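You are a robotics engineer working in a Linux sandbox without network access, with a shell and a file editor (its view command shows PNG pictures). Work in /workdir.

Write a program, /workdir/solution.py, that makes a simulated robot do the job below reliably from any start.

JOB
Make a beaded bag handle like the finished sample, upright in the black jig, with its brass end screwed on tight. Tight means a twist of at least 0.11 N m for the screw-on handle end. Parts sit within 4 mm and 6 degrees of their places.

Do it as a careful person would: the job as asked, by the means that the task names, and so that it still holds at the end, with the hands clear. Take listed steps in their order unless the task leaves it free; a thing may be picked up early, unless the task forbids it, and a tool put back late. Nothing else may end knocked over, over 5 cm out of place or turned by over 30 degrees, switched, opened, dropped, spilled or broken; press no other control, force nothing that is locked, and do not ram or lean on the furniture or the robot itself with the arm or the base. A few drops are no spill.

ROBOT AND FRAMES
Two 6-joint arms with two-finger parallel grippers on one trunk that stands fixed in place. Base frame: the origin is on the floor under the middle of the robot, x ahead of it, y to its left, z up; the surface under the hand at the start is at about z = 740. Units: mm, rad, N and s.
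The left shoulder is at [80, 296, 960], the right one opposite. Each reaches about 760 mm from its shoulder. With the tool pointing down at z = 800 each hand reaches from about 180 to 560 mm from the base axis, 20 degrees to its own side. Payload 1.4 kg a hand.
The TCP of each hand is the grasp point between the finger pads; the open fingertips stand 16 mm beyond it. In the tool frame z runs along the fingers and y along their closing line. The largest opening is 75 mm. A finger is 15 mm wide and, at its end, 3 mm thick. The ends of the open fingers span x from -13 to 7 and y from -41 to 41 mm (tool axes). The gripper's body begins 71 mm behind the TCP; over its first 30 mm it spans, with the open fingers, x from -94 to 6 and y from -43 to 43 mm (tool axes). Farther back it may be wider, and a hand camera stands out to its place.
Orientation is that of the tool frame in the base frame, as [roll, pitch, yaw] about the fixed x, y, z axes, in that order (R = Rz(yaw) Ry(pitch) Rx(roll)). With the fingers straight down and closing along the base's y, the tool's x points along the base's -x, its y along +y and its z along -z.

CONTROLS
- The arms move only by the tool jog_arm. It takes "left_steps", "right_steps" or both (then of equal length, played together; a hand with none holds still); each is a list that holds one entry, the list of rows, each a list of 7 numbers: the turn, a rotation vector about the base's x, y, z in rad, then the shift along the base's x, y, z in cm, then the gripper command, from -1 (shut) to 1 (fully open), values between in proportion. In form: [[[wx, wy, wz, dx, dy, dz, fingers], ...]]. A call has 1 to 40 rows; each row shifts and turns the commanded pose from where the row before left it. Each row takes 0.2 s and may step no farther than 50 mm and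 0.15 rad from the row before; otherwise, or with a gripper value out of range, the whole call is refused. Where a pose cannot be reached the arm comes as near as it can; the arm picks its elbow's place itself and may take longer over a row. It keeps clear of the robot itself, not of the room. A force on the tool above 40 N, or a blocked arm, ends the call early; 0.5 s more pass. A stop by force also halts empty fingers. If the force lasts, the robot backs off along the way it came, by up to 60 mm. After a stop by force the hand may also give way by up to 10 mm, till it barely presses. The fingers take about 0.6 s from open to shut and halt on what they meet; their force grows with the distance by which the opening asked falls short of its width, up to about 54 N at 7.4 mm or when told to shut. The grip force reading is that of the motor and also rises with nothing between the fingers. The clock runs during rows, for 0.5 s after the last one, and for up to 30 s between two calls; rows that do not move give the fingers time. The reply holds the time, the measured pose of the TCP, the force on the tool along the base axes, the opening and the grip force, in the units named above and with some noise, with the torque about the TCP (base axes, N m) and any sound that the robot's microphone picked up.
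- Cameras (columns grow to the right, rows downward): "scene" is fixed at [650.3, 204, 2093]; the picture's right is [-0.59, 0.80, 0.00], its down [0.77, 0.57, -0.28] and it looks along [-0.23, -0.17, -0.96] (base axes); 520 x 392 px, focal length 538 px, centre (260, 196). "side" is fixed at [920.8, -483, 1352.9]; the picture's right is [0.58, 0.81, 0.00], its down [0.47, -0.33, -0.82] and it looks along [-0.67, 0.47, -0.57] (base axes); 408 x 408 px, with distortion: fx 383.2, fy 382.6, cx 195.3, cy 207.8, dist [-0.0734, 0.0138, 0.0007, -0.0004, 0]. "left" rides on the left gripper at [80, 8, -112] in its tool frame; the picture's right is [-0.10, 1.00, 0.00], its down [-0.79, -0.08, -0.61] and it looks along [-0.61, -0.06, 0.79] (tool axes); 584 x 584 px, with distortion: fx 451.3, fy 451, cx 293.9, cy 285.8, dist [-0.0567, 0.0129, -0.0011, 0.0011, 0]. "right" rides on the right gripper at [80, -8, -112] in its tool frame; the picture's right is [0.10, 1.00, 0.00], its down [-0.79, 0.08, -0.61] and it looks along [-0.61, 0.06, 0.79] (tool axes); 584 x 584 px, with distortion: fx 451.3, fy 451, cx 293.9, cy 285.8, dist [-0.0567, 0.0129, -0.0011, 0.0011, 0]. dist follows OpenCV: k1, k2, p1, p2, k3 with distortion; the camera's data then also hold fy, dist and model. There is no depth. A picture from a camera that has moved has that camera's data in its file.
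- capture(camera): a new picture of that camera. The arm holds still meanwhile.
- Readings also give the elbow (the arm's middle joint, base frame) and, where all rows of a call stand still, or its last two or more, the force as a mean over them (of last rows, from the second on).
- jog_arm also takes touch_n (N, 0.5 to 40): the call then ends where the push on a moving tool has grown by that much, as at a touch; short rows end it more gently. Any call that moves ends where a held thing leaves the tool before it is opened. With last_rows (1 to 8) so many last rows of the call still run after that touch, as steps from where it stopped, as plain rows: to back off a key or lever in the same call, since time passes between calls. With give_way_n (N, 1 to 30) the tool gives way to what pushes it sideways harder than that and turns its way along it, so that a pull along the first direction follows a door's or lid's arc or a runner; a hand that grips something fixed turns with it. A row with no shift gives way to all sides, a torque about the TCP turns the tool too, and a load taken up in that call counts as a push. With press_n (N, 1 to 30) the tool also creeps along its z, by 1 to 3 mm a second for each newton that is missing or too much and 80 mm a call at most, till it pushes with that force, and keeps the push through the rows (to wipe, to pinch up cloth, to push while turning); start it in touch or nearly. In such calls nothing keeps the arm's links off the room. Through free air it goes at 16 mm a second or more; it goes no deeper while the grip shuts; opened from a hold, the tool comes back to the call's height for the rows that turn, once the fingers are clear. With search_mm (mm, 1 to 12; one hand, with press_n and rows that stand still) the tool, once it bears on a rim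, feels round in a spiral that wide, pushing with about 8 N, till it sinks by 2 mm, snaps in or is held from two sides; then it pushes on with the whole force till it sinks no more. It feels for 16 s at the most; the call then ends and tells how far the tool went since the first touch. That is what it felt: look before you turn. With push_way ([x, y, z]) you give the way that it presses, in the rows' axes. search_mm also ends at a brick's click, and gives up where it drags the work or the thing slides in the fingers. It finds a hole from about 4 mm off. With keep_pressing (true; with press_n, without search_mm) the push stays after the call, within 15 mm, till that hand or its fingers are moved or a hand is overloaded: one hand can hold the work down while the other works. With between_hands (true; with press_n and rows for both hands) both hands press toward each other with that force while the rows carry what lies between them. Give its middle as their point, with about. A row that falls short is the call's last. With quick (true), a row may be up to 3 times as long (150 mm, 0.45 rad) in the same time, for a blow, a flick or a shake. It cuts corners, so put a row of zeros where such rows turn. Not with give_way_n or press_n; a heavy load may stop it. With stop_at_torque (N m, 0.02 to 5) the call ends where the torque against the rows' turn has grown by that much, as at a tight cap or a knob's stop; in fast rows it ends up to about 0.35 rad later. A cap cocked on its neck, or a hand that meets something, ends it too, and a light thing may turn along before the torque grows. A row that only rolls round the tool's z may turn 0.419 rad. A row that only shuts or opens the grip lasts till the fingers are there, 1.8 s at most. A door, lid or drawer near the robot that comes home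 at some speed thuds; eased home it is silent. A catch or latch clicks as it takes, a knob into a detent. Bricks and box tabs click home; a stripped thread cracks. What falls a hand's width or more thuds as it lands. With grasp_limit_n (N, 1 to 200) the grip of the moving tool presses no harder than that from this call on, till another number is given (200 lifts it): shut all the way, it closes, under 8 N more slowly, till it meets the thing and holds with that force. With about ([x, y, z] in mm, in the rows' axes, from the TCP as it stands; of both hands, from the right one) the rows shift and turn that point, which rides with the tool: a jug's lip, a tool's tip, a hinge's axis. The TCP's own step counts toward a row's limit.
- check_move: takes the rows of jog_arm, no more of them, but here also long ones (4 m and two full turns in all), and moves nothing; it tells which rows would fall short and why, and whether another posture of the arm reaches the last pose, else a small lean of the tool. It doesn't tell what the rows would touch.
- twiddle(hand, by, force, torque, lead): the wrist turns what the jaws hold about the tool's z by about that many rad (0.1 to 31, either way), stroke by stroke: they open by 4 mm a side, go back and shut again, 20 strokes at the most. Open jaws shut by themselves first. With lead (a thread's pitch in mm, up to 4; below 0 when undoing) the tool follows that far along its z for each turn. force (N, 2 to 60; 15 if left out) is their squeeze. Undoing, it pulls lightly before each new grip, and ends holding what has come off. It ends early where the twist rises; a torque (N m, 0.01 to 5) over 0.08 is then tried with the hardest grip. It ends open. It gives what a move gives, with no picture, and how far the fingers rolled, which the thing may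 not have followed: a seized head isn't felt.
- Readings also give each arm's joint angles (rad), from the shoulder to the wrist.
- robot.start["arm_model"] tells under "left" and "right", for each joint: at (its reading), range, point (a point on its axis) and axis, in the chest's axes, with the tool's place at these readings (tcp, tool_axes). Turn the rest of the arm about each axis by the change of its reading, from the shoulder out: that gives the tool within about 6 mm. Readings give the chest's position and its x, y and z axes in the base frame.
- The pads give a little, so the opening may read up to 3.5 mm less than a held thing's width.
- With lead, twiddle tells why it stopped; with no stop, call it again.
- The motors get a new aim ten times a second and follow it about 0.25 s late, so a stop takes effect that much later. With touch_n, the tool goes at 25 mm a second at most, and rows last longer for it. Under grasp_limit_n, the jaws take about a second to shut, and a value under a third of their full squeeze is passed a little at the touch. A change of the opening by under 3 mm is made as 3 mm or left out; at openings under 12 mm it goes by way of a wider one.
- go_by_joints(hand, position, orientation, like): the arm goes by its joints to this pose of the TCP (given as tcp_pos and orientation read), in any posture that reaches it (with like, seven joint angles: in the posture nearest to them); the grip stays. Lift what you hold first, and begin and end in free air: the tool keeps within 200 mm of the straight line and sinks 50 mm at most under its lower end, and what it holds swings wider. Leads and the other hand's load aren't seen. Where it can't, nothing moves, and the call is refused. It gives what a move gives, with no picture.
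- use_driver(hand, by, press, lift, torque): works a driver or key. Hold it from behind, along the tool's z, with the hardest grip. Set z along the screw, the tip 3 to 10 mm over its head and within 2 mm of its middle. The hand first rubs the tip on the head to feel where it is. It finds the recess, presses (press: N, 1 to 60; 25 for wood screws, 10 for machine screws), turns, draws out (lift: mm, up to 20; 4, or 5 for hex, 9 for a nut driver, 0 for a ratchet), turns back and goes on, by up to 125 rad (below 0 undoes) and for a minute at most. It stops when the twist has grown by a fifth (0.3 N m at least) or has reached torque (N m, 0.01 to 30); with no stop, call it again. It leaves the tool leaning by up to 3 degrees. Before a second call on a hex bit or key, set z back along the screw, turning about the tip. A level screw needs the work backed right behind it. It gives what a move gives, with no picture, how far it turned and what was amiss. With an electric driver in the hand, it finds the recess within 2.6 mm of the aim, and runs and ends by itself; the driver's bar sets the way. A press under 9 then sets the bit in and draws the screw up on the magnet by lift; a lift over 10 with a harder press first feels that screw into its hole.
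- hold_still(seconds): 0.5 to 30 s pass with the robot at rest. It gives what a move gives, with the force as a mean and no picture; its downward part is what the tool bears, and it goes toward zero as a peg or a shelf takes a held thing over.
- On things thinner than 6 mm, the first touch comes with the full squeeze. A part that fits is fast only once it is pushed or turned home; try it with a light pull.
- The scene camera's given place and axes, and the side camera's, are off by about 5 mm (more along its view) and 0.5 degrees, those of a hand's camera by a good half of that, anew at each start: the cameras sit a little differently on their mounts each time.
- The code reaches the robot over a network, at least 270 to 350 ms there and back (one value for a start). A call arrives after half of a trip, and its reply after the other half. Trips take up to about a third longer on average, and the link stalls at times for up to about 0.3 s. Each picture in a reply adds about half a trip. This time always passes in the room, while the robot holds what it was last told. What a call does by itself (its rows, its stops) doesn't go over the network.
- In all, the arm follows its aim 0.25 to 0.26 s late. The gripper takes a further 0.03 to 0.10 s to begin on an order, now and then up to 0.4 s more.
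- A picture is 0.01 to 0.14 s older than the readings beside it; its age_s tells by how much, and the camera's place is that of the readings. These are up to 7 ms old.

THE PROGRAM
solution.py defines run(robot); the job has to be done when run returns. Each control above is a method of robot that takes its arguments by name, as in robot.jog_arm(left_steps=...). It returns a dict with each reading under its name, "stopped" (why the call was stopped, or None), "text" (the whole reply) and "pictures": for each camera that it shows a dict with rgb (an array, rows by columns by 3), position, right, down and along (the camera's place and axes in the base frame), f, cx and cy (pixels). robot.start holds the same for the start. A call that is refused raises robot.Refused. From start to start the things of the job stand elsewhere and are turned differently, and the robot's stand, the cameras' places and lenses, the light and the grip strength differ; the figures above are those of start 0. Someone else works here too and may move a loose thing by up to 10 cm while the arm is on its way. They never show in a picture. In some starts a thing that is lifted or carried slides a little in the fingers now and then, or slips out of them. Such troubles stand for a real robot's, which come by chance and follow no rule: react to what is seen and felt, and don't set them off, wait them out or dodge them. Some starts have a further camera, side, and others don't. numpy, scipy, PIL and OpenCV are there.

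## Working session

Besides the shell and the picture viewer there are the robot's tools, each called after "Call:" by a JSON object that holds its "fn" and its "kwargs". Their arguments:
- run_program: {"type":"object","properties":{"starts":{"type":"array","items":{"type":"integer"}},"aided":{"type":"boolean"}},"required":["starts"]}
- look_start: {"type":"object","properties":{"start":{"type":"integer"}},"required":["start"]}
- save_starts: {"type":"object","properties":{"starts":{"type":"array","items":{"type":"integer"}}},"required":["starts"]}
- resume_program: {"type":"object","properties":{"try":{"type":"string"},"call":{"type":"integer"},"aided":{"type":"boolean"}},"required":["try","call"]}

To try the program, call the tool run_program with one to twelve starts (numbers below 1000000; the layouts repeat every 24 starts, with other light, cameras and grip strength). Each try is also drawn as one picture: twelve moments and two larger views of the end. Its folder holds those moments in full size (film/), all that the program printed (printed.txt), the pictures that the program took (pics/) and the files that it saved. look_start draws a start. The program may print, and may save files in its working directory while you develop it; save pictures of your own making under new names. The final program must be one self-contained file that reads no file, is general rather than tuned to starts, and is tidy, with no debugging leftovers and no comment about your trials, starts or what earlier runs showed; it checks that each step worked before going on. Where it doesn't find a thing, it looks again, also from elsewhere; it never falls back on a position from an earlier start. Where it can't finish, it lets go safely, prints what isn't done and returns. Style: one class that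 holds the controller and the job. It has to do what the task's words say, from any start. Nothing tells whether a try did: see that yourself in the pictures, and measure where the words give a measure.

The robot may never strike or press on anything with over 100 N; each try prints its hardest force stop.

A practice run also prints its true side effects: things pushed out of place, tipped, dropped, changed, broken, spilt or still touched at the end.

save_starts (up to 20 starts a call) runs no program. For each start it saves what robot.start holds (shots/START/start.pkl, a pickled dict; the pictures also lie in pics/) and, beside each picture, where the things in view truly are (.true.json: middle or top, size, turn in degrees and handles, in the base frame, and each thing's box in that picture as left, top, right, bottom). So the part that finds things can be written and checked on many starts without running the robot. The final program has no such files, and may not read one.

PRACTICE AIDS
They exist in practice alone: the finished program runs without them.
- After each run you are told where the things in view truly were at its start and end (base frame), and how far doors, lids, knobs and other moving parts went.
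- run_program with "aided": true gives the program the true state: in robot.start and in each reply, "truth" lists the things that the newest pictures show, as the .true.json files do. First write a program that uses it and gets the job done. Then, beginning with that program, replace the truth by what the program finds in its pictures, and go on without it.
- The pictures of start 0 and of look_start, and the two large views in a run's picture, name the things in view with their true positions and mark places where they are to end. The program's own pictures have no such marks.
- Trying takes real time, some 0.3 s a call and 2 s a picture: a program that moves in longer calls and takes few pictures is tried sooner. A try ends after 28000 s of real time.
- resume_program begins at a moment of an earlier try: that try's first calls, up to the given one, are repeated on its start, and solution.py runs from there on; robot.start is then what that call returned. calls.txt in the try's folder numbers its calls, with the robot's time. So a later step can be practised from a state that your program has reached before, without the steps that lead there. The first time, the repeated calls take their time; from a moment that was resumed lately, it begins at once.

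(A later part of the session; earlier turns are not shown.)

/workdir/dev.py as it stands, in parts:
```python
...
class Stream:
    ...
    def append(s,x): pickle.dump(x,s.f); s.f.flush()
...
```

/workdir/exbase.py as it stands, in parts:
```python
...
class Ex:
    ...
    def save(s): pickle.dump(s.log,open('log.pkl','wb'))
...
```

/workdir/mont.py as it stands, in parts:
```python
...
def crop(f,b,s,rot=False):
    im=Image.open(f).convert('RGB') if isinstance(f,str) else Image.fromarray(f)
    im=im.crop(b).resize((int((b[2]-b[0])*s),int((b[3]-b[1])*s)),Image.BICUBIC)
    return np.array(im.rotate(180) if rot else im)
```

View /workdir/runs/038_start1024/film.png

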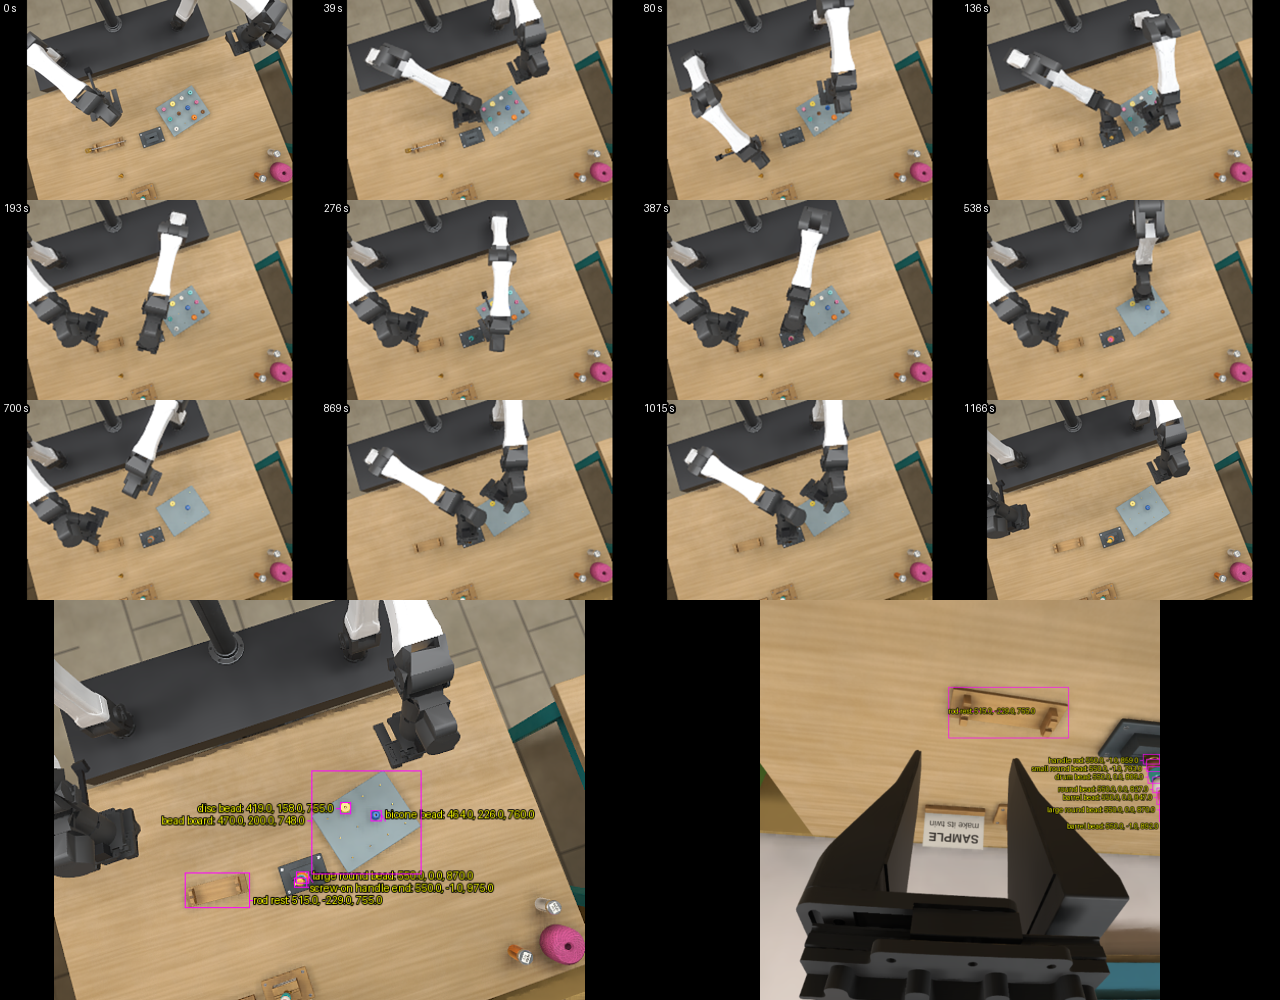

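```bash
cd /workdir && cat runs/038_start102*/printed.txt; ls runs/038_start1024 runs/038_start1024/film; tail -15 runs/038_start1024/calls.txt | cut -c1-260
```

```text
Done: brown, teal, white, pink, orange, pink, white, teal, brown, and the brass end tight with 0.25 N m.
Done: brown, teal, white, pink, orange, pink, white, teal, brown, and the brass end tight with 0.24 N m.
runs/038_start1024:
calls.txt
film
film.png
pics
printed.txt
solution.py

runs/038_start1024/film:
00_0s.png
01_39s.png
02_80s.png
03_136s.png
04_193s.png
05_276s.png
06_387s.png
07_538s.png
08_700s.png
09_869s.png
10_1015s.png
11_1166s.png
605 1129.2 s capture
606 1129.8 s capture
607 1132.3 s jog_arm
608 1140.2 s jog_arm
609 1141.4 s jog_arm
610 1143.0 s jog_arm
611 1145.2 s jog_arm
612 1150.6 s jog_arm
613 1154.9 s jog_arm
614 1157.9 s jog_arm
615 1158.2 s capture
616 1159.9 s jog_arm
617 1161.3 s jog_arm
618 1164.3 s jog_arm
619 1165.5 s jog_arm
```

```bash
cd /workdir && ls runs/038_start1024/pics | tail -4; cat > endpics.py <<'EOF'
import sys,glob,os
from PIL import Image, ImageDraw
dirs=sorted(glob.glob(f'/workdir/runs/{sys.argv[1]}_start*'))
tiles=[]
for d in dirs:
    p=sorted(glob.glob(d+'/pics/*.png'),key=lambda p:int(os.path.basename(p).split('_')[0]))[-1]
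    im=Image.open(p).convert('RGB').rotate(180).crop((172,60,412,584))
    ImageDraw.Draw(im).text((4,4),d.split('start')[-1],fill=(255,0,0)); tiles.append(im)
cols=min(6,len(tiles)); rows=-(-len(tiles)//cols)
out=Image.new('RGB',(240*cols,524*rows))
for i,t in enumerate(tiles): out.paste(t,(240*(i%cols),524*(i//cols)))
out.save('/workdir/v/ends.png')
EOF
python3 endpics.py 038
```

```text
664_left.json
664_left.png
673_left.json
673_left.png
```

View /workdir/v/ends.png

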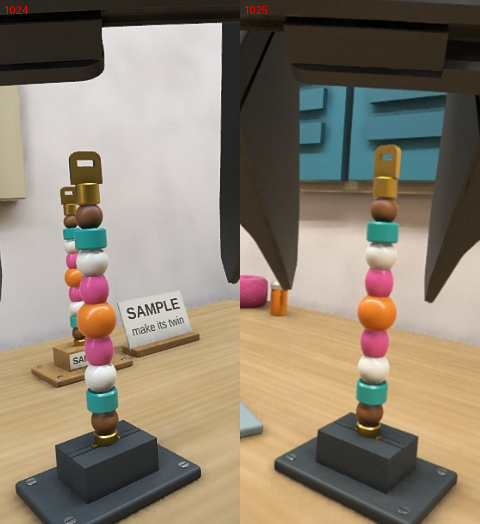

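Call:
{"fn": "run_program", "kwargs": {"starts": [1026,1027,1028,1029,1030,1031,1032,1033,1034,1035,1036,1037]}}

```text
start 1026: the program ran to its end; ended at 1191 s after 601 calls; force stops 0; side effects: none; picture: runs/039_start1026/film.png
truly, at the start (base frame, mm): handle rod middle [510.0, -277.0, 766.0], turned 180.0 degrees; small round bead middle [461.0, 234.0, 759.0], turned -84.0 degrees; drum bead middle [390.0, 336.0, 757.0], turned -84.0 degrees; round bead middle [527.0, 186.0, 760.0], turned -84.0 degrees; barrel bead middle [408.0, 173.0, 760.0], turned -84.0 degrees; large round bead middle [515.0, 295.0, 763.0], turned -84.0 degrees; barrel bead middle [449.0, 343.0, 760.0], turned -84.0 degrees; round bead middle [396.0, 282.0, 760.0], turned -84.0 degrees; drum bead middle [468.0, 179.0, 757.0], turned -84.0 degrees; small round bead middle [509.0, 350.0, 759.0], turned -84.0 degrees; screw-on handle end middle [562.0, -222.0, 759.0], turned -94.0 degrees; disc bead middle [402.0, 227.0, 755.0], turned -84.0 degrees; bicone bead middle [455.0, 288.0, 760.0], turned -84.0 degrees; bead board middle [458.0, 261.0, 748.0], turned -84.0 degrees; rod rest middle [509.0, -270.0, 755.0], turned -90.0 degrees
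truly, at the end (base frame, mm): handle rod middle [550.0, -1.0, 859.0], turned 88.0 degrees; small round bead middle [550.0, -1.0, 946.0], turned -103.0 degrees; drum bead middle [550.0, -1.0, 930.0], turned -128.0 degrees; round bead middle [550.0, -1.0, 827.0], turned -104.0 degrees; barrel bead middle [550.0, 0.0, 892.0], turned -100.0 degrees; large round bead middle [550.0, 0.0, 870.0], turned -120.0 degrees; barrel bead middle [550.0, -1.0, 847.0], turned -111.0 degrees; round bead middle [550.0, -1.0, 912.0], turned -118.0 degrees; drum bead middle [550.0, -1.0, 809.0], turned -91.0 degrees; small round bead middle [550.0, 0.0, 793.0], turned -124.0 degrees; screw-on handle end middle [550.0, -1.0, 975.0], turned -150.0 degrees; disc bead middle [401.0, 227.0, 755.0], turned -84.0 degrees; bicone bead middle [455.0, 289.0, 760.0], turned -84.0 degrees; bead board middle [458.0, 261.0, 748.0], turned -84.0 degrees; rod rest middle [510.0, -270.0, 755.0], turned -91.0 degrees
Done: brown, teal, white, pink, orange, pink, white, teal, brown, and the brass end tight with 0.23 N m.

start 1027: the program ran to its end; ended at 1286 s after 692 calls; force stops 0; side effects: none; picture: runs/039_start1027/film.png
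truly, at the start (base frame, mm): handle rod middle [412.0, -289.0, 766.0], turned -140.0 degrees; small round bead middle [422.0, 213.0, 759.0], turned -115.0 degrees; drum bead middle [415.0, 338.0, 757.0], turned -115.0 degrees; round bead middle [452.0, 137.0, 760.0], turned -115.0 degrees; barrel bead middle [344.0, 189.0, 760.0], turned -115.0 degrees; large round bead middle [499.0, 237.0, 763.0], turned -115.0 degrees; barrel bead middle [469.0, 312.0, 760.0], turned -115.0 degrees; round bead middle [391.0, 288.0, 760.0], turned -115.0 degrees; drum bead middle [398.0, 163.0, 757.0], turned -115.0 degrees; small round bead middle [523.0, 286.0, 759.0], turned -115.0 degrees; screw-on handle end middle [662.0, -126.0, 759.0], turned -122.0 degrees; rod rest middle [407.0, -284.0, 755.0], turned -50.0 degrees; disc bead middle [367.0, 239.0, 755.0], turned -115.0 degrees; bead board middle [433.0, 238.0, 748.0], turned -115.0 degrees; bicone bead middle [445.0, 262.0, 760.0], turned -115.0 degrees
truly, at the end (base frame, mm): handle rod middle [550.0, -1.0, 859.0], turned 88.0 degrees; small round bead middle [550.0, 0.0, 793.0], turned -145.0 degrees; drum bead middle [550.0, -1.0, 930.0], turned -148.0 degrees; round bead middle [550.0, 0.0, 827.0], turned -125.0 degrees; barrel bead middle [550.0, -1.0, 892.0], turned -129.0 degrees; large round bead middle [550.0, -1.0, 870.0], turned -139.0 degrees; barrel bead middle [550.0, -1.0, 847.0], turned -149.0 degrees; round bead middle [550.0, -1.0, 912.0], turned -148.0 degrees; drum bead middle [550.0, -1.0, 809.0], turned -130.0 degrees; small round bead middle [550.0, -1.0, 946.0], turned -150.0 degrees; screw-on handle end middle [550.0, -1.0, 975.0], turned 146.0 degrees; disc bead middle [367.0, 239.0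, 755.0], turned -116.0 degrees; rod rest middle [407.0, -284.0, 755.0], turned -50.0 degrees; bicone bead middle [445.0, 262.0, 760.0], turned -116.0 degrees; bead board middle [433.0, 238.0, 748.0], turned -116.0 degrees
Setback: the white bead 1 went past its place.
Setback: the right hand did not get to its place.
Done: brown, teal, white, pink, orange, pink, white, teal, brown, and the brass end tight with 0.25 N m.

start 1028: the program ran to its end; ended at 1254 s after 648 calls; force stops 1, the hardest at 40 N; side effects: none; picture: runs/039_start1028/film.png
truly, at the start (base frame, mm): handle rod middle [355.0, -181.0, 766.0], turned -174.0 degrees; small round bead middle [536.0, 226.0, 759.0], turned -92.0 degrees; drum bead middle [481.0, 339.0, 757.0], turned -92.0 degrees; round bead middle [594.0, 169.0, 760.0], turned -92.0 degrees; barrel bead middle [474.0, 174.0, 760.0], turned -92.0 degrees; large round bead middle [599.0, 279.0, 763.0], turned -92.0 degrees; barrel bead middle [541.0, 336.0, 760.0], turned -92.0 degrees; round bead middle [479.0, 284.0, 760.0], turned -92.0 degrees; drum bead middle [534.0, 172.0, 757.0], turned -92.0 degrees; small round bead middle [601.0, 334.0, 759.0], turned -92.0 degrees; screw-on handle end middle [484.0, -184.0, 759.0], turned -108.0 degrees; rod rest middle [354.0, -174.0, 755.0], turned -84.0 degrees; disc bead middle [477.0, 229.0, 755.0], turned -92.0 degrees
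truly, at the end (base frame, mm): handle rod middle [550.0, -1.0, 859.0], turned 88.0 degrees; small round bead middle [550.0, 0.0, 793.0], turned -130.0 degrees; drum bead middle [551.0, -1.0, 930.0], turned -126.0 degrees; round bead middle [550.0, 0.0, 827.0], turned -109.0 degrees; barrel bead middle [550.0, 0.0, 847.0], turned -119.0 degrees; large round bead middle [550.0, -1.0, 870.0], turned -123.0 degrees; barrel bead middle [550.0, 0.0, 892.0], turned -125.0 degrees; round bead middle [550.0, -1.0, 912.0], turned -124.0 degrees; drum bead middle [550.0, 0.0, 809.0], turned -104.0 degrees; small round bead middle [550.0, -1.0, 946.0], turned -127.0 degrees; screw-on handle end middle [550.0, -1.0, 975.0], turned -102.0 degrees; rod rest middle [356.0, -174.0, 755.0], turned -84.0 degrees; disc bead middle [476.0, 229.0, 755.0], turned -92.0 degrees; bicone bead middle [538.0, 281.0, 760.0], turned -92.0 degrees; bead board middle [537.0, 254.0, 748.0], turned -92.0 degrees
Setback: the brown bead 2 went past its place.
Done: brown, teal, white, pink, orange, pink, white, teal, brown, and the brass end tight with 0.22 N m.

start 1029: the program ran to its end; ended at 1237 s after 652 calls; force stops 0; side effects: none; picture: runs/039_start1029/film.png
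truly, at the start (base frame, mm): handle rod middle [480.0, -301.0, 766.0], turned -174.0 degrees; small round bead middle [406.0, 245.0, 759.0], turned -100.0 degrees; drum bead middle [366.0, 363.0, 757.0], turned -100.0 degrees; round bead middle [456.0, 181.0, 760.0], turned -100.0 degrees; barrel bead middle [338.0, 200.0, 760.0], turned -100.0 degrees; large round bead middle [475.0, 289.0, 763.0], turned -100.0 degrees; barrel bead middle [425.0, 353.0, 760.0], turned -100.0 degrees; round bead middle [356.0, 309.0, 760.0], turned -100.0 degrees; drum bead middle [397.0, 191.0, 757.0], turned -100.0 degrees; small round bead middle [484.0, 343.0, 759.0], turned -100.0 degrees; screw-on handle end middle [567.0, -126.0, 759.0], turned -79.0 degrees; disc bead middle [347.0, 255.0, 755.0], turned -100.0 degrees; bicone bead middle [416.0, 299.0, 760.0], turned -100.0 degrees; bead board middle [411.0, 272.0, 748.0], turned -100.0 degrees; rod rest middle [479.0, -294.0, 755.0], turned -84.0 degrees
truly, at the end (base frame, mm): handle rod middle [550.0, 0.0, 859.0], turned 88.0 degrees; small round bead middle [550.0, 0.0, 946.0], turned -128.0 degrees; drum bead middle [550.0, 0.0, 930.0], turned -147.0 degrees; round bead middle [550.0, 0.0, 827.0], turned -113.0 degrees; barrel bead middle [550.0, 0.0, 892.0], turned -104.0 degrees; large round bead middle [550.0, 0.0, 870.0], turned -125.0 degrees; barrel bead middle [550.0, 0.0, 847.0], turned -148.0 degrees; round bead middle [550.0, 0.0, 912.0], turned -138.0 degrees; drum bead middle [550.0, -1.0, 809.0], turned -102.0 degrees; small round bead middle [550.0, -1.0, 793.0], turned -147.0 degrees; screw-on handle end middle [550.0, 0.0, 975.0], turned -157.0 degrees; disc bead middle [347.0, 255.0, 755.0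], turned -100.0 degrees; bicone bead middle [416.0, 299.0, 760.0], turned -100.0 degrees; bead board middle [411.0, 272.0, 748.0], turned -100.0 degrees; rod rest middle [479.0, -294.0, 755.0], turned -84.0 degrees
Done: brown, teal, white, pink, orange, pink, white, teal, brown, and the brass end tight with 0.24 N m.

start 1030: the program ran to its end; ended at 239 s after 110 calls; force stops 0; side effects: none; picture: runs/039_start1030/film.png
truly, at the start (base frame, mm): handle rod middle [369.0, -276.0, 766.0], turned -162.0 degrees; small round bead middle [426.0, 147.0, 759.0], turned -123.0 degrees; drum bead middle [436.0, 272.0, 757.0], turned -123.0 degrees; round bead middle [446.0, 68.0, 760.0], turned -123.0 degrees; barrel bead middle [345.0, 134.0, 760.0], turned -123.0 degrees; large round bead middle [506.0, 160.0, 763.0], turned -123.0 degrees; barrel bead middle [486.0, 239.0, 760.0], turned -123.0 degrees; round bead middle [405.0, 226.0, 760.0], turned -123.0 degrees; drum bead middle [396.0, 101.0, 757.0], turned -123.0 degrees; small round bead middle [536.0, 206.0, 759.0], turned -123.0 degrees; screw-on handle end middle [530.0, -222.0, 759.0], turned -117.0 degrees; rod rest middle [366.0, -269.0, 755.0], turned -72.0 degrees; disc bead middle [375.0, 180.0, 755.0], turned -123.0 degrees; bead board middle [441.0, 170.0, 748.0], turned -123.0 degrees; bicone bead middle [456.0, 193.0, 760.0], turned -123.0 degrees
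truly, at the end (base frame, mm): handle rod middle [369.0, -276.0, 766.0], turned -162.0 degrees; small round bead middle [426.0, 147.0, 759.0], turned -123.0 degrees; drum bead middle [436.0, 272.0, 757.0], turned -123.0 degrees; round bead middle [446.0, 68.0, 760.0], turned -123.0 degrees; barrel bead middle [345.0, 134.0, 760.0], turned -123.0 degrees; large round bead middle [506.0, 160.0, 763.0], turned -123.0 degrees; barrel bead middle [486.0, 239.0, 760.0], turned -123.0 degrees; round bead middle [405.0, 226.0, 760.0], turned -123.0 degrees; drum bead middle [396.0, 101.0, 757.0], turned -123.0 degrees; small round bead middle [536.0, 206.0, 759.0], turned -123.0 degrees; screw-on handle end middle [530.0, -222.0, 759.0], turned -117.0 degrees; rod rest middle [366.0, -269.0, 755.0], turned -72.0 degrees; disc bead middle [375.0, 180.0, 755.0], turned -123.0 degrees; bicone bead middle [456.0, 193.0, 760.0], turned -123.0 degrees; bead board middle [441.0, 170.0, 748.0], turned -123.0 degrees
Setback: the left camera does not make out the jig.
Setback: the left camera does not make out the jig.
Setback: the left camera does not make out the jig.
Setback: the left camera does not make out the jig.
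Setback: the left camera does not make out the jig.
Setback: the left camera does not make out the jig.
Setback: the left camera does not make out the jig.
Not done: standing the rod in the jig, threading the beads, screwing the end on tight, the last check (the left camera does not make out the jig).

start 1031: the program ran to its end; ended at 1316 s after 677 calls; force stops 0; side effects: none; picture: runs/039_start1031/film.png
truly, at the start (base frame, mm): handle rod middle [597.0, -324.0, 766.0], turned 144.0 degrees; small round bead middle [484.0, 246.0, 759.0], turned -124.0 degrees; drum bead middle [495.0, 371.0, 757.0], turned -124.0 degrees; round bead middle [503.0, 167.0, 760.0], turned -124.0 degrees; barrel bead middle [403.0, 234.0, 760.0], turned -124.0 degrees; large round bead middle [564.0, 259.0, 763.0], turned -124.0 degrees; barrel bead middle [545.0, 338.0, 760.0], turned -124.0 degrees; round bead middle [464.0, 325.0, 760.0], turned -124.0 degrees; drum bead middle [453.0, 200.0, 757.0], turned -124.0 degrees; small round bead middle [595.0, 305.0, 759.0], turned -124.0 degrees; screw-on handle end middle [733.0, -99.0, 759.0], turned -70.0 degrees; disc bead middle [434.0, 279.0, 755.0], turned -124.0 degrees; bicone bead middle [514.0, 292.0, 760.0], turned -124.0 degrees; bead board middle [499.0, 269.0, 748.0], turned -124.0 degrees
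truly, at the end (base frame, mm): handle rod middle [550.0, 0.0, 859.0], turned 88.0 degrees; small round bead middle [549.0, 0.0, 793.0], turned -151.0 degrees; drum bead middle [549.0, -1.0, 809.0], turned -171.0 degrees; round bead middle [550.0, -1.0, 827.0], turned -147.0 degrees; barrel bead middle [550.0, -1.0, 847.0], turned -147.0 degrees; large round bead middle [550.0, -1.0, 870.0], turned -154.0 degrees; barrel bead middle [550.0, -1.0, 892.0], turned -157.0 degrees; round bead middle [550.0, -1.0, 912.0], turned -157.0 degrees; drum bead middle [550.0, -1.0, 930.0], turned -148.0 degrees; small round bead middle [550.0, -1.0, 946.0], turned -159.0 degrees; screw-on handle end middle [550.0, 0.0, 975.0], turned -88.0 degrees; disc bead middle [433.0, 279.0, 755.0], turned -123.0 degrees; bicone bead middle [513.0, 292.0, 760.0], turned -123.0 degrees; bead board middle [498.0, 269.0, 748.0], turned -123.0 degrees; rod rest middle [602.0, -319.0, 755.0], turned -126.0 degrees
Setback: the rod had to be laid down anew.
Done: brown, teal, white, pink, orange, pink, white, teal, brown, and the brass end tight with 0.22 N m.

start 1032: the program ran to its end; ended at 853 s after 425 calls; force stops 0; side effects: none; picture: runs/039_start1032/film.png
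truly, at the start (base frame, mm): handle rod middle [501.0, -250.0, 766.0], turned -158.0 degrees; small round bead middle [406.0, 242.0, 759.0], turned -75.0 degrees; drum bead middle [320.0, 334.0, 757.0], turned -75.0 degrees; round bead middle [478.0, 204.0, 760.0], turned -75.0 degrees; barrel bead middle [362.0, 174.0, 760.0], turned -75.0 degrees; large round bead middle [450.0, 311.0, 763.0], turned -75.0 degrees; barrel bead middle [378.0, 349.0, 760.0], turned -75.0 degrees; round bead middle [334.0, 281.0, 760.0], turned -75.0 degrees; drum bead middle [420.0, 189.0, 757.0], turned -75.0 degrees; small round bead middle [436.0, 364.0, 759.0], turned -75.0 degrees; screw-on handle end middle [587.0, -98.0, 759.0], turned -88.0 degrees; disc bead middle [348.0, 227.0, 755.0], turned -75.0 degrees; bicone bead middle [392.0, 296.0, 760.0], turned -75.0 degrees; bead board middle [399.0, 269.0, 748.0], turned -75.0 degrees; rod rest middle [497.0, -243.0, 755.0], turned -68.0 degrees
truly, at the end (base frame, mm): handle rod middle [550.0, 0.0, 859.0], turned 90.0 degrees; small round bead middle [406.0, 242.0, 759.0], turned -75.0 degrees; drum bead middle [320.0, 334.0, 757.0], turned -75.0 degrees; round bead middle [549.0, 0.0, 827.0], turned -100.0 degrees; barrel bead middle [549.0, -1.0, 847.0], turned -74.0 degrees; large round bead middle [550.0, 0.0, 869.0], turned -107.0 degrees; barrel bead middle [550.0, 0.0, 892.0], turned -116.0 degrees; round bead middle [550.0, 0.0, 912.0], turned -106.0 degrees; drum bead middle [549.0, 0.0, 809.0], turned -79.0 degrees; small round bead middle [549.0, 0.0, 793.0], turned -117.0 degrees; screw-on handle end middle [587.0, -98.0, 759.0], turned -88.0 degrees; bicone bead middle [392.0, 296.0, 760.0], turned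 -75.0 degrees; disc bead middle [348.0, 227.0, 755.0], turned -75.0 degrees; bead board middle [399.0, 269.0, 748.0], turned -75.0 degrees; rod rest middle [497.0, -243.0, 755.0], turned -68.0 degrees
Setback: the left arm was stopped on its way: row 10 (row 10: the arm would meet the robot's body; short by 4.0 mm and 0.07 rad).
Setback: the left arm was stopped on its way: row 10 (row 10: the arm would meet the robot's body; short by 3.0 mm and 0.052 rad).
Setback: the left arm was stopped on its way: row 10 (row 10: the arm would meet the robot's body; short by 4.0 mm and 0.07 rad).
Setback: the left arm was stopped on its way: row 10 (row 10: the arm would meet the robot's body; short by 4.0 mm and 0.07 rad).
Setback: the left arm was stopped on its way: row 10 (row 10: the arm would meet the robot's body; short by 3.0 mm and 0.07 rad).
Setback: the left arm was stopped on its way: row 10 (row 10: the arm would meet the robot's body; short by 4.0 mm and 0.07 rad).
Setback: the left arm was stopped on its way: row 10 (row 10: the arm would meet the robot's body; short by 5.0 mm and 0.07 rad).
Not done: threading the beads, screwing the end on tight, the last check (the left hand did not get to its place).

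start 1033: the program ran to its end; ended at 1267 s after 696 calls; force stops 0; side effects: none; picture: runs/039_start1033/film.png
truly, at the start (base frame, mm): handle rod middle [524.0, -187.0, 766.0], turned 163.0 degrees; small round bead middle [422.0, 230.0, 759.0], turned -99.0 degrees; drum bead middle [379.0, 348.0, 757.0], turned -99.0 degrees; round bead middle [473.0, 167.0, 760.0], turned -99.0 degrees; barrel bead middle [355.0, 185.0, 760.0], turned -99.0 degrees; large round bead middle [490.0, 275.0, 763.0], turned -99.0 degrees; barrel bead middle [439.0, 339.0, 760.0], turned -99.0 degrees; round bead middle [371.0, 293.0, 760.0], turned -99.0 degrees; drum bead middle [414.0, 176.0, 757.0], turned -99.0 degrees; small round bead middle [498.0, 330.0, 759.0], turned -99.0 degrees; screw-on handle end middle [623.0, -90.0, 759.0], turned -123.0 degrees; disc bead middle [363.0, 239.0, 755.0], turned -99.0 degrees; bicone bead middle [430.0, 284.0, 760.0], turned -99.0 degrees; bead board middle [426.0, 257.0, 748.0], turned -99.0 degrees; rod rest middle [525.0, -180.0, 755.0], turned -107.0 degrees
truly, at the end (base frame, mm): handle rod middle [550.0, 0.0, 859.0], turned 88.0 degrees; small round bead middle [550.0, -1.0, 946.0], turned -128.0 degrees; drum bead middle [550.0, -1.0, 930.0], turned -145.0 degrees; round bead middle [550.0, 0.0, 827.0], turned -112.0 degrees; barrel bead middle [550.0, -1.0, 892.0], turned -114.0 degrees; large round bead middle [550.0, 0.0, 870.0], turned -133.0 degrees; barrel bead middle [550.0, 0.0, 847.0], turned -147.0 degrees; round bead middle [550.0, -1.0, 912.0], turned -136.0 degrees; drum bead middle [550.0, 0.0, 809.0], turned -101.0 degrees; small round bead middle [551.0, 0.0,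 793.0], turned -119.0 degrees; screw-on handle end middle [550.0, 0.0, 975.0], turned 121.0 degrees; disc bead middle [363.0, 239.0, 755.0], turned -99.0 degrees; bicone bead middle [430.0, 285.0, 760.0], turned -99.0 degrees; bead board middle [426.0, 257.0, 748.0], turned -99.0 degrees; rod rest middle [525.0, -180.0, 755.0], turned -107.0 degrees
Setback: the brown bead 1 went past its place.
Setback: the pink bead 2 went past its place.
Done: brown, teal, white, pink, orange, pink, white, teal, brown, and the brass end tight with 0.26 N m.

start 1034: the program ran to its end; ended at 1244 s after 663 calls; force stops 0; side effects: none; picture: runs/039_start1034/film.png
truly, at the start (base frame, mm): handle rod middle [504.0, -323.0, 766.0], turned 172.0 degrees; small round bead middle [539.0, 170.0, 759.0], turned -82.0 degrees; drum bead middle [464.0, 270.0, 757.0], turned -82.0 degrees; round bead middle [606.0, 124.0, 760.0], turned -82.0 degrees; barrel bead middle [487.0, 107.0, 760.0], turned -82.0 degrees; large round bead middle [590.0, 233.0, 763.0], turned -82.0 degrees; barrel bead middle [523.0, 279.0, 760.0], turned -82.0 degrees; round bead middle [472.0, 216.0, 760.0], turned -82.0 degrees; drum bead middle [547.0, 115.0, 757.0], turned -82.0 degrees; small round bead middle [583.0, 287.0, 759.0], turned -82.0 degrees; screw-on handle end middle [534.0, -148.0, 759.0], turned -90.0 degrees; rod rest middle [504.0, -316.0, 755.0], turned -98.0 degrees; disc bead middle [479.0, 161.0, 755.0], turned -82.0 degrees; bicone bead middle [531.0, 224.0, 760.0], turned -82.0 degrees; bead board middle [535.0, 197.0, 748.0], turned -82.0 degrees
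truly, at the end (base frame, mm): handle rod middle [550.0, -1.0, 859.0], turned 89.0 degrees; small round bead middle [550.0, 0.0, 793.0], turned -98.0 degrees; drum bead middle [551.0, 0.0, 930.0], turned -118.0 degrees; round bead middle [550.0, 0.0, 912.0], turned -100.0 degrees; barrel bead middle [551.0, 0.0, 847.0], turned -85.0 degrees; large round bead middle [550.0, 0.0, 870.0], turned -107.0 degrees; barrel bead middle [550.0, 0.0, 892.0], turned -118.0 degrees; round bead middle [551.0, 0.0, 827.0], turned -104.0 degrees; drum bead middle [550.0, -1.0, 809.0], turned -98.0 degrees; small round bead middle [551.0, 0.0, 946.0], turned -119.0 degrees; screw-on handle end middle [550.0, -1.0, 975.0], turned -144.0 degrees; rod rest middle [505.0, -316.0, 755.0], turned -99.0 degrees; disc bead middle [479.0, 161.0, 755.0], turned -82.0 degrees; bicone bead middle [531.0, 224.0, 760.0], turned -82.0 degrees; bead board middle [534.0, 197.0, 748.0], turned -82.0 degrees
Setback: the white bead 1 went past its place.
Setback: the teal bead 2 went past its place.
Done: brown, teal, white, pink, orange, pink, white, teal, brown, and the brass end tight with 0.23 N m.

start 1035: the program ran to its end; ended at 1201 s after 633 calls; force stops 0; side effects: none; picture: runs/039_start1035/film.png
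truly, at the start (base frame, mm): handle rod middle [355.0, -190.0, 766.0], turned 179.0 degrees; small round bead middle [496.0, 244.0, 759.0], turned -97.0 degrees; drum bead middle [450.0, 360.0, 757.0], turned -97.0 degrees; round bead middle [548.0, 182.0, 760.0], turned -97.0 degrees; barrel bead middle [429.0, 197.0, 760.0], turned -97.0 degrees; large round bead middle [562.0, 291.0, 763.0], turned -97.0 degrees; barrel bead middle [509.0, 353.0, 760.0], turned -97.0 degrees; round bead middle [443.0, 306.0, 760.0], turned -97.0 degrees; drum bead middle [489.0, 189.0, 757.0], turned -97.0 degrees; small round bead middle [569.0, 345.0, 759.0], turned -97.0 degrees; screw-on handle end middle [617.0, -140.0, 759.0], turned -63.0 degrees; rod rest middle [355.0, -183.0, 755.0], turned -91.0 degrees; disc bead middle [436.0, 251.0, 755.0], turned -97.0 degrees; bicone bead middle [503.0, 298.0, 760.0], turned -97.0 degrees; bead board middle [499.0, 271.0, 748.0], turned -97.0 degrees
truly, at the end (base frame, mm): handle rod middle [550.0, -1.0, 859.0], turned 89.0 degrees; small round bead middle [550.0, -1.0, 793.0], turned -120.0 degrees; drum bead middle [550.0, -1.0, 930.0], turned -150.0 degrees; round bead middle [550.0, 0.0, 827.0], turned -122.0 degrees; barrel bead middle [550.0, -1.0, 892.0], turned -110.0 degrees; large round bead middle [550.0, -1.0, 870.0], turned -132.0 degrees; barrel bead middle [549.0, -1.0, 847.0], turned -146.0 degrees; round bead middle [550.0, -1.0, 912.0], turned -132.0 degrees; drum bead middle [550.0, 0.0, 809.0], turned -106.0 degrees; small round bead middle [550.0, -1.0, 946.0], turned -134.0 degrees; screw-on handle end middle [550.0, -1.0, 975.0], turned -126.0 degrees; disc bead middle [436.0, 251.0, 755.0],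 turned -97.0 degrees; rod rest middle [357.0, -183.0, 755.0], turned -92.0 degrees; bicone bead middle [502.0, 298.0, 760.0], turned -97.0 degrees; bead board middle [499.0, 271.0, 748.0], turned -97.0 degrees
Setback: the rod went past its place.
Done: brown, teal, white, pink, orange, pink, white, teal, brown, and the brass end tight with 0.23 N m.

start 1036: the program ran to its end; ended at 1263 s after 631 calls; force stops 0; side effects: none; picture: runs/039_start1036/film.png
truly, at the start (base frame, mm): handle rod middle [490.0, -232.0, 766.0], turned -160.0 degrees; small round bead middle [498.0, 196.0, 759.0], turned -78.0 degrees; drum bead middle [416.0, 291.0, 757.0], turned -78.0 degrees; round bead middle [568.0, 155.0, 760.0], turned -78.0 degrees; barrel bead middle [451.0, 130.0, 760.0], turned -78.0 degrees; large round bead middle [545.0, 263.0, 763.0], turned -78.0 degrees; barrel bead middle [475.0, 304.0, 760.0], turned -78.0 degrees; round bead middle [428.0, 237.0, 760.0], turned -78.0 degrees; drum bead middle [509.0, 142.0, 757.0], turned -78.0 degrees; small round bead middle [533.0, 316.0, 759.0], turned -78.0 degrees; screw-on handle end middle [497.0, -87.0, 759.0], turned -104.0 degrees; rod rest middle [487.0, -225.0, 755.0], turned -70.0 degrees; disc bead middle [439.0, 184.0, 755.0], turned -78.0 degrees; bead board middle [492.0, 223.0, 748.0], turned -78.0 degrees; bicone bead middle [486.0, 250.0, 760.0], turned -78.0 degrees
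truly, at the end (base frame, mm): handle rod middle [550.0, -1.0, 859.0], turned 88.0 degrees; small round bead middle [549.0, -1.0, 793.0], turned -106.0 degrees; drum bead middle [550.0, -1.0, 930.0], turned -110.0 degrees; round bead middle [550.0, -1.0, 827.0], turned -90.0 degrees; barrel bead middle [550.0, -1.0, 847.0], turned -90.0 degrees; large round bead middle [551.0, -1.0, 870.0], turned -109.0 degrees; barrel bead middle [550.0, -1.0, 892.0], turned -112.0 degrees; round bead middle [550.0, -1.0, 912.0], turned -101.0 degrees; drum bead middle [550.0, -1.0, 809.0], turned -92.0 degrees; small round bead middle [550.0, -1.0, 946.0], turned -106.0 degrees; screw-on handle end middle [550.0, -1.0, 975.0], turned -99.0 degrees; bicone bead middle [486.0, 250.0, 760.0], turned -78.0 degrees; disc bead middle [439.0, 184.0, 755.0], turned -78.0 degrees; rod rest middle [486.0, -225.0, 755.0], turned -70.0 degrees; bead board middle [492.0, 223.0, 748.0], turned -78.0 degrees
Done: brown, teal, white, pink, orange, pink, white, teal, brown, and the brass end tight with 0.20 N m.

start 1037: the program ran to its end; ended at 1221 s after 619 calls; force stops 0; side effects: none; picture: runs/039_start1037/film.png
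truly, at the start (base frame, mm): handle rod middle [472.0, -183.0, 766.0], turned -165.0 degrees; small round bead middle [470.0, 173.0, 759.0], turned -73.0 degrees; drum bead middle [381.0, 261.0, 757.0], turned -73.0 degrees; round bead middle [543.0, 137.0, 760.0], turned -73.0 degrees; barrel bead middle [428.0, 103.0, 760.0], turned -73.0 degrees; large round bead middle [512.0, 243.0, 763.0], turned -73.0 degrees; barrel bead middle [439.0, 278.0, 760.0], turned -73.0 degrees; round bead middle [397.0, 208.0, 760.0], turned -73.0 degrees; drum bead middle [486.0, 120.0, 757.0], turned -73.0 degrees; small round bead middle [496.0, 295.0, 759.0], turned -73.0 degrees; screw-on handle end middle [692.0, -172.0, 759.0], turned -85.0 degrees; rod rest middle [470.0, -176.0, 755.0], turned -75.0 degrees; disc bead middle [413.0, 156.0, 755.0], turned -73.0 degrees; bead board middle [462.0, 199.0, 748.0], turned -73.0 degrees; bicone bead middle [454.0, 226.0, 760.0], turned -73.0 degrees
truly, at the end (base frame, mm): handle rod middle [550.0, 0.0, 859.0], turned 88.0 degrees; small round bead middle [550.0, -1.0, 793.0], turned -88.0 degrees; drum bead middle [550.0, 0.0, 930.0], turned -98.0 degrees; round bead middle [550.0, 0.0, 827.0], turned -79.0 degrees; barrel bead middle [550.0, 0.0, 847.0], turned -76.0 degrees; large round bead middle [550.0, 0.0, 870.0], turned -101.0 degrees; barrel bead middle [550.0, 0.0, 892.0], turned -106.0 degrees; round bead middle [550.0, 0.0, 912.0], turned -87.0 degrees; drum bead middle [550.0, 0.0, 809.0], turned -78.0 degrees; small round bead middle [550.0, 0.0, 946.0], turned -96.0 degrees; screw-on handle end middle [550.0, 0.0, 975.0], turned -106.0 degrees; bicone bead middle [454.0, 225.0, 760.0], turned -73.0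 degrees; disc bead middle [412.0, 155.0, 755.0], turned -73.0 degrees; bead board middle [462.0, 199.0, 748.0], turned -73.0 degrees; rod rest middle [470.0, -176.0, 755.0], turned -75.0 degrees
Done: brown, teal, white, pink, orange, pink, white, teal, brown, and the brass end tight with 0.23 N m.
```

```bash
cd /workdir; ls runs/039_start1030/pics | head -40; cat runs/039_start1030/calls.txt | head -40 | tr '\n' ';'; cat mont.py; cat dev.py; cat x13.py; cat build.sh; cat dg.sh; cat sh2.py
```

```text
000_left.json
000_left.png
000_right.json
000_right.png
000_scene.json
000_scene.png
000_side.json
000_side.png
005_left.json
005_left.png
008_left.json
008_left.png
012_left.json
012_left.png
014_left.json
014_left.png
017_left.json
017_left.png
019_left.json
019_left.png
029_left.json
029_left.png
031_left.json
031_left.png
034_left.json
034_left.png
036_left.json
036_left.png
046_left.json
046_left.png
048_left.json
048_left.png
051_left.json
051_left.png
053_left.json
053_left.png
063_left.json
063_left.png
065_left.json
065_left.png
1 3.1 s jog_arm;2 6.6 s jog_arm;3 9.9 s jog_arm;4 10.3 s capture;5 16.2 s jog_arm;6 16.6 s capture;7 21.2 s jog_arm;8 23.7 s jog_arm;9 24.1 s capture;10 28.0 s jog_arm;11 28.4 s capture;12 33.7 s jog_arm;13 34.1 s capture;14 37.3 s jog_arm;15 37.8 s capture;16 39.9 s jog_arm;17 41.4 s jog_arm;18 45.1 s jog_arm;19 46.8 s jog_arm;20 48.2 s jog_arm;21 51.7 s jog_arm;22 52.1 s capture;23 55.8 s jog_arm;24 56.3 s capture;25 61.4 s jog_arm;26 61.8 s capture;27 65.0 s jog_arm;28 65.5 s capture;29 67.6 s jog_arm;30 69.1 s jog_arm;31 72.8 s jog_arm;32 74.5 s jog_arm;33 75.8 s jog_arm;34 79.3 s jog_arm;35 79.7 s capture;36 83.3 s jog_arm;37 83.7 s capture;38 88.8 s jog_arm;39 89.3 s capture;40 92.7 s jog_arm;import sys, numpy as np
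from PIL import Image, ImageDraw
def mont(files, out, cols, scale=1.0, crop=None, labels=None):
    ims=[]
    for f in files:
        im = Image.open(f).convert('RGB') if isinstance(f,str) else Image.fromarray(f)
        if crop: im=im.crop(crop)
        if scale!=1: im=im.resize((int(im.width*scale),int(im.height*scale)),Image.BICUBIC)
        ims.append(im)
    w=max(i.width for i in ims);h=max(i.height for i in ims)
    rows=(len(ims)+cols-1)//cols
    M=Image.new('RGB',(w*cols,h*rows))
    d=ImageDraw.Draw(M)
    for k,i in enumerate(ims):
        M.paste(i,((k%cols)*w,(k//cols)*h))
        t = labels[k] if labels else (files[k][-28:] if isinstance(files[k],str) else str(k))
        d.text(((k%cols)*w+2,(k//cols)*h+2),t,fill=(255,0,0))
    M.save(out)
def crop(f,b,s,rot=False):
    im=Image.open(f).convert('RGB') if isinstance(f,str) else Image.fromarray(f)
    im=im.crop(b).resize((int((b[2]-b[0])*s),int((b[3]-b[1])*s)),Image.BICUBIC)
    return np.array(im.rotate(180) if rot else im)

# ======================================================= dev wrapper
import pickle, os, traceback, time
TN={'brown':'small round bead','teal':'drum bead','white':'round bead','pink':'barrel bead','orange':'large round bead','yellow':'disc bead','blue':'bicone bead','rod':'handle rod','end':'screw-on handle end'}
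np.set_printoptions(precision=2,suppress=True,linewidth=170)
class Stream:
    def __init__(s): s.f=open('log.stream','wb')
    def append(s,x): pickle.dump(x,s.f); s.f.flush()
def load_log(run):
    import glob
    d=sorted(glob.glob(f'/workdir/runs/{run}') or glob.glob(f'/workdir/runs/{run}*'))[0]
    if os.path.exists(d+'/log.pkl'): return pickle.load(open(d+'/log.pkl','rb'))
    L=[]; f=open(d+'/log.stream','rb')
    while True:
        try: L.append(pickle.load(f))
        except EOFError: return L
class Rec:
    def __init__(s,robot): s._r=robot; s.start=robot.start; s.Refused=robot.Refused; s.log=Stream(); s.log.append(('start',{},robot.start)); s.truth={}; s.n=0; s.last_truth=robot.start.get('truth')
    def __getattr__(s,name):
        def f(**k):
            r=getattr(s._r,name)(**k); s.log.append((name,k,r)); s.n+=1
            if 'truth' in r: s.last_truth=r['truth']
            return r
        return f
class Dev(HandleMaker):
    out='.'; draw=True
    def say(s,*a):
        with open(s.out+'/dbg.txt','a') as f: print(f'[{s.robot.n}]',*a,file=f)
    def true(s,name): return [t for t in s.robot.last_truth if t['name']==name]
    def report(s,e):
        s.say('SETBACK',e); s.snap('setback')
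    def thread_bead(s,kind):
        if not s.stack: s.checkpoint('rod')
        return super().thread_bead(kind)
    def screw_on_end(s):
        if 'end' not in s.fixed and not any(map(s.held,HANDS)): s.checkpoint('beads')
        return super().screw_on_end()
    def snap(s,tag):
        r=s.robot._r.capture(camera='scene'); s.robot.log.append(('capture',{'camera':'scene'},r)); s.robot.n+=1
        if 'truth' in r: s.say('TRUTH',tag,'; '.join('%s %s t%s y%s'%(t['name'][:12],[int(v) for v in t['centre']],t.get('tilt'),int(t['yaw'])) for t in r['truth'] if 'sample' not in t['name']))
    def fetch(s,kind):
        s.say('FETCH',kind); return super().fetch(kind)
    def choose_grip(s,name):
        t0=time.time(); g=super().choose_grip(name); s.say('GRIP',name,g.hand,'pitch',g.pitch,'lean',g.lean,'cost %.0f'%g.cost,'suits',g.suits,'t %.1f'%(time.time()-t0)); return g
    def gauge(s,name,target,slide):
        super().gauge(name,target,slide)
        p,R,_=s.pose(name); k=kind_of(name); T=s.true(TN[k]) if s.robot.last_truth else []; g=GRIPS[k]
        mid={'rod':107,'end':19.5}.get(k,0); c=p+mid*R[:,2]; ref=np.r_[s.pose('jig')[0][:2],0] if k=='rod' else s.rod_point(ROD_LENGTH)
        o=''
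        if T:
            t=min(T,key=lambda t:np.linalg.norm(c-t['centre'])); r=s.true('handle rod'); tr=np.array([550,0,0.]) if k=='rod' or not r else np.array([2*r[0]['centre'][0]-550,2*r[0]['centre'][1],966])
            o='true %s tilt %s'%(t['centre']-tr,t['tilt'])
        s.say('GAUGE',name,'est',c-ref,'tilt %.0f'%(np.arccos(min(1,abs(R[2,2])))/DEG),o,'in tool',s.in_tool(name,g.hold)-g.pad)
    def track(s,view,name,need=0.5):
        p0=s.pose(name)[0]; c0=view.position.copy(); s.aim(view); u0=project(view,p0)
        r=super().track(view,name,need)
        p,R,_=s.pose(name); s.last_share=r
        if s.draw:
            P,N,_,_=s.contour(view,name,s.screens(view,name)); sh=-1
            if len(P) and not name.endswith('fingers'):
                o,q=find_edges(view,P,N,2); ok=(q>EDGE)&(np.abs(o)<0.9); sh=ok.mean()
                uv=project(view,P); lo=np.maximum(uv.min(0)-25,0).astype(int); hi=np.minimum(uv.max(0)+25,view.size).astype(int); S=float(np.clip(480/(hi-lo).max(),0.8,5))
                im=cv2.resize((view.light[lo[1]:hi[1],lo[0]:hi[0]]**(1/2.2)*255).astype(np.uint8),None,fx=S,fy=S,interpolation=cv2.INTER_CUBIC)
                for u,k in zip((uv-lo+0.5)*S-0.5,ok): cv2.circle(im,(int(round(u[0])),int(round(u[1]))),1 if S>2 else 0,(0,255,0) if k else (255,0,0),-1)
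                os.makedirs(s.out+'/dbg',exist_ok=True); s.k=getattr(s,'k',0)+1
                cv2.imwrite(f'{s.out}/dbg/{s.robot.n:04d}_{s.k:04d}_{view.hand}_{name.replace(" ","")}.jpg',im[::-1,::-1,::-1] if view.hand in HANDS else im[...,::-1])
            s.say(f'  track {view.hand} {name} {r:.2f} ({sh:.2f} n={len(P)}) px',project(view,p)-u0,'pos',p,'d',p-p0,'z',R[:2,2]/DEG,'yaw %.1f'%heading_of(R[:,0]))
        return r
    def has_its_colour(s,view,name):
        r=super().has_its_colour(view,name)
        if not r: s.say('  COLOUR REJECT',name)
        return r
    def look_over(s,*a):
        s.say('SCAN',*a); r=super().look_over(*a); s.say('  seen',*sorted(r)); return r
    def adopt(s,name,o):
        super().adopt(name,o); p,R,_=s.pose(name); s.say('  ADOPT',name,'%.2f'%o.score,p,'tilt %.0f head %.0f'%(np.arccos(R[2,2])/DEG,heading_of(R[:,2])))
    def try_guess(s,*a):
        d=s.draw; s.draw=False; r=super().try_guess(*a); s.draw=d; return r
    def forget(s,name):
        s.say('  FORGET',name); super().forget(name)
    def persist(s,*a):
        try: return super().persist(*a)
        except Exception: s.say(traceback.format_exc()); raise
    def read_handle(s,*a):
        r=super().read_handle(*a); s.say('SAMPLE',r); return r
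    def jog(s,hand,steps,**o):
        r=super().jog(hand,steps,**o); p,R,_=s.hand_pose(hand); d=s.reading
        s.say(f'jog {hand} n={len(steps)}',np.sum([a for a,b in steps],0),'->',p,'pitch %.1f head %.1f'%(np.arctan2(-R[2,2],-R[2,0])/DEG,heading_of(R[:,1])-90),'F',d[hand+'_force'],'T',d[hand+'_torque'],'w',d[hand+'_width'],d[hand+'_gripper_force'],o or '',r or '',*[f'{k}={v}' for k,v in d.items() if 'sound' in k or 'heard' in k])
        return r
    def checkpoint(s,name):
        pickle.dump({k:v for k,v in s.__dict__.items() if k!='robot'},open(f'{s.out}/ck_{name}.pkl','wb')); s.say('CHECKPOINT',name,'call',s.robot.n)
def run(robot):
    rec=Rec(robot)
    if 'RESUME' in globals():
        d=Dev.__new__(Dev); d.__dict__.update(pickle.load(open('/workdir/runs/'+RESUME,'rb'))); d.robot=rec; d.__dict__.setdefault('lag',{h:np.zeros(6) for h in HANDS})
    else: d=Dev(rec)
    try: experiment(d)
    except Exception: d.say(traceback.format_exc()); print(traceback.format_exc().splitlines()[-1])
def experiment(s):
    s.make()
#!/bin/bash
# usage: build.sh experiment.py
cd /workdir; cat src/[a-y]_*.py dev.py $1 > solution.py; python3 lint.py
#!/bin/bash
# dg.sh RUN [from_call] [to_call] [pattern] : compact log
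f=$(ls -d runs/$1*/dbg.txt | head -1)
awk -v a=${2:-0} -v b=${3:-99999} '{n=substr($1,2)+0; if($1 ~ /^\[/ && n>=a && n<=b) print}' $f | grep -E "${4:-.}" | sed -E 's/ +/ /g; s/\[ /[/g; s/([0-9]\.[0-9])[0-9]+/\1/g; s/, /,/g' | cut -c1-${5:-210}
import sys,glob
from mont import *
# sh2.py cols  run:call:filter ...
cols=int(sys.argv[1]); fs=[]
for a in sys.argv[2:]:
    run,c,flt=a.split(':'); lo,hi=(c.split('-')*2)[:2] if '-' in c else (c,c)
    fs+=[f for f in sorted(glob.glob(f'/workdir/runs/{run}*/dbg/*{flt}*.jpg')) if int(lo)<=int(f.split('/')[-1][:4])<=int(hi)]
W=min(1400//cols,480); ims=[]
for f in fs:
    im=Image.open(f); k=min(W/im.width,W/im.height); ims.append(np.array(im.resize((int(im.width*k),int(im.height*k)),Image.LANCZOS)))
mont(ims,'/workdir/v/a.png',cols,labels=[f.split('/')[-3][4:]+' '+f.split('/')[-1][:-4] for f in fs]); print(len(fs))
```

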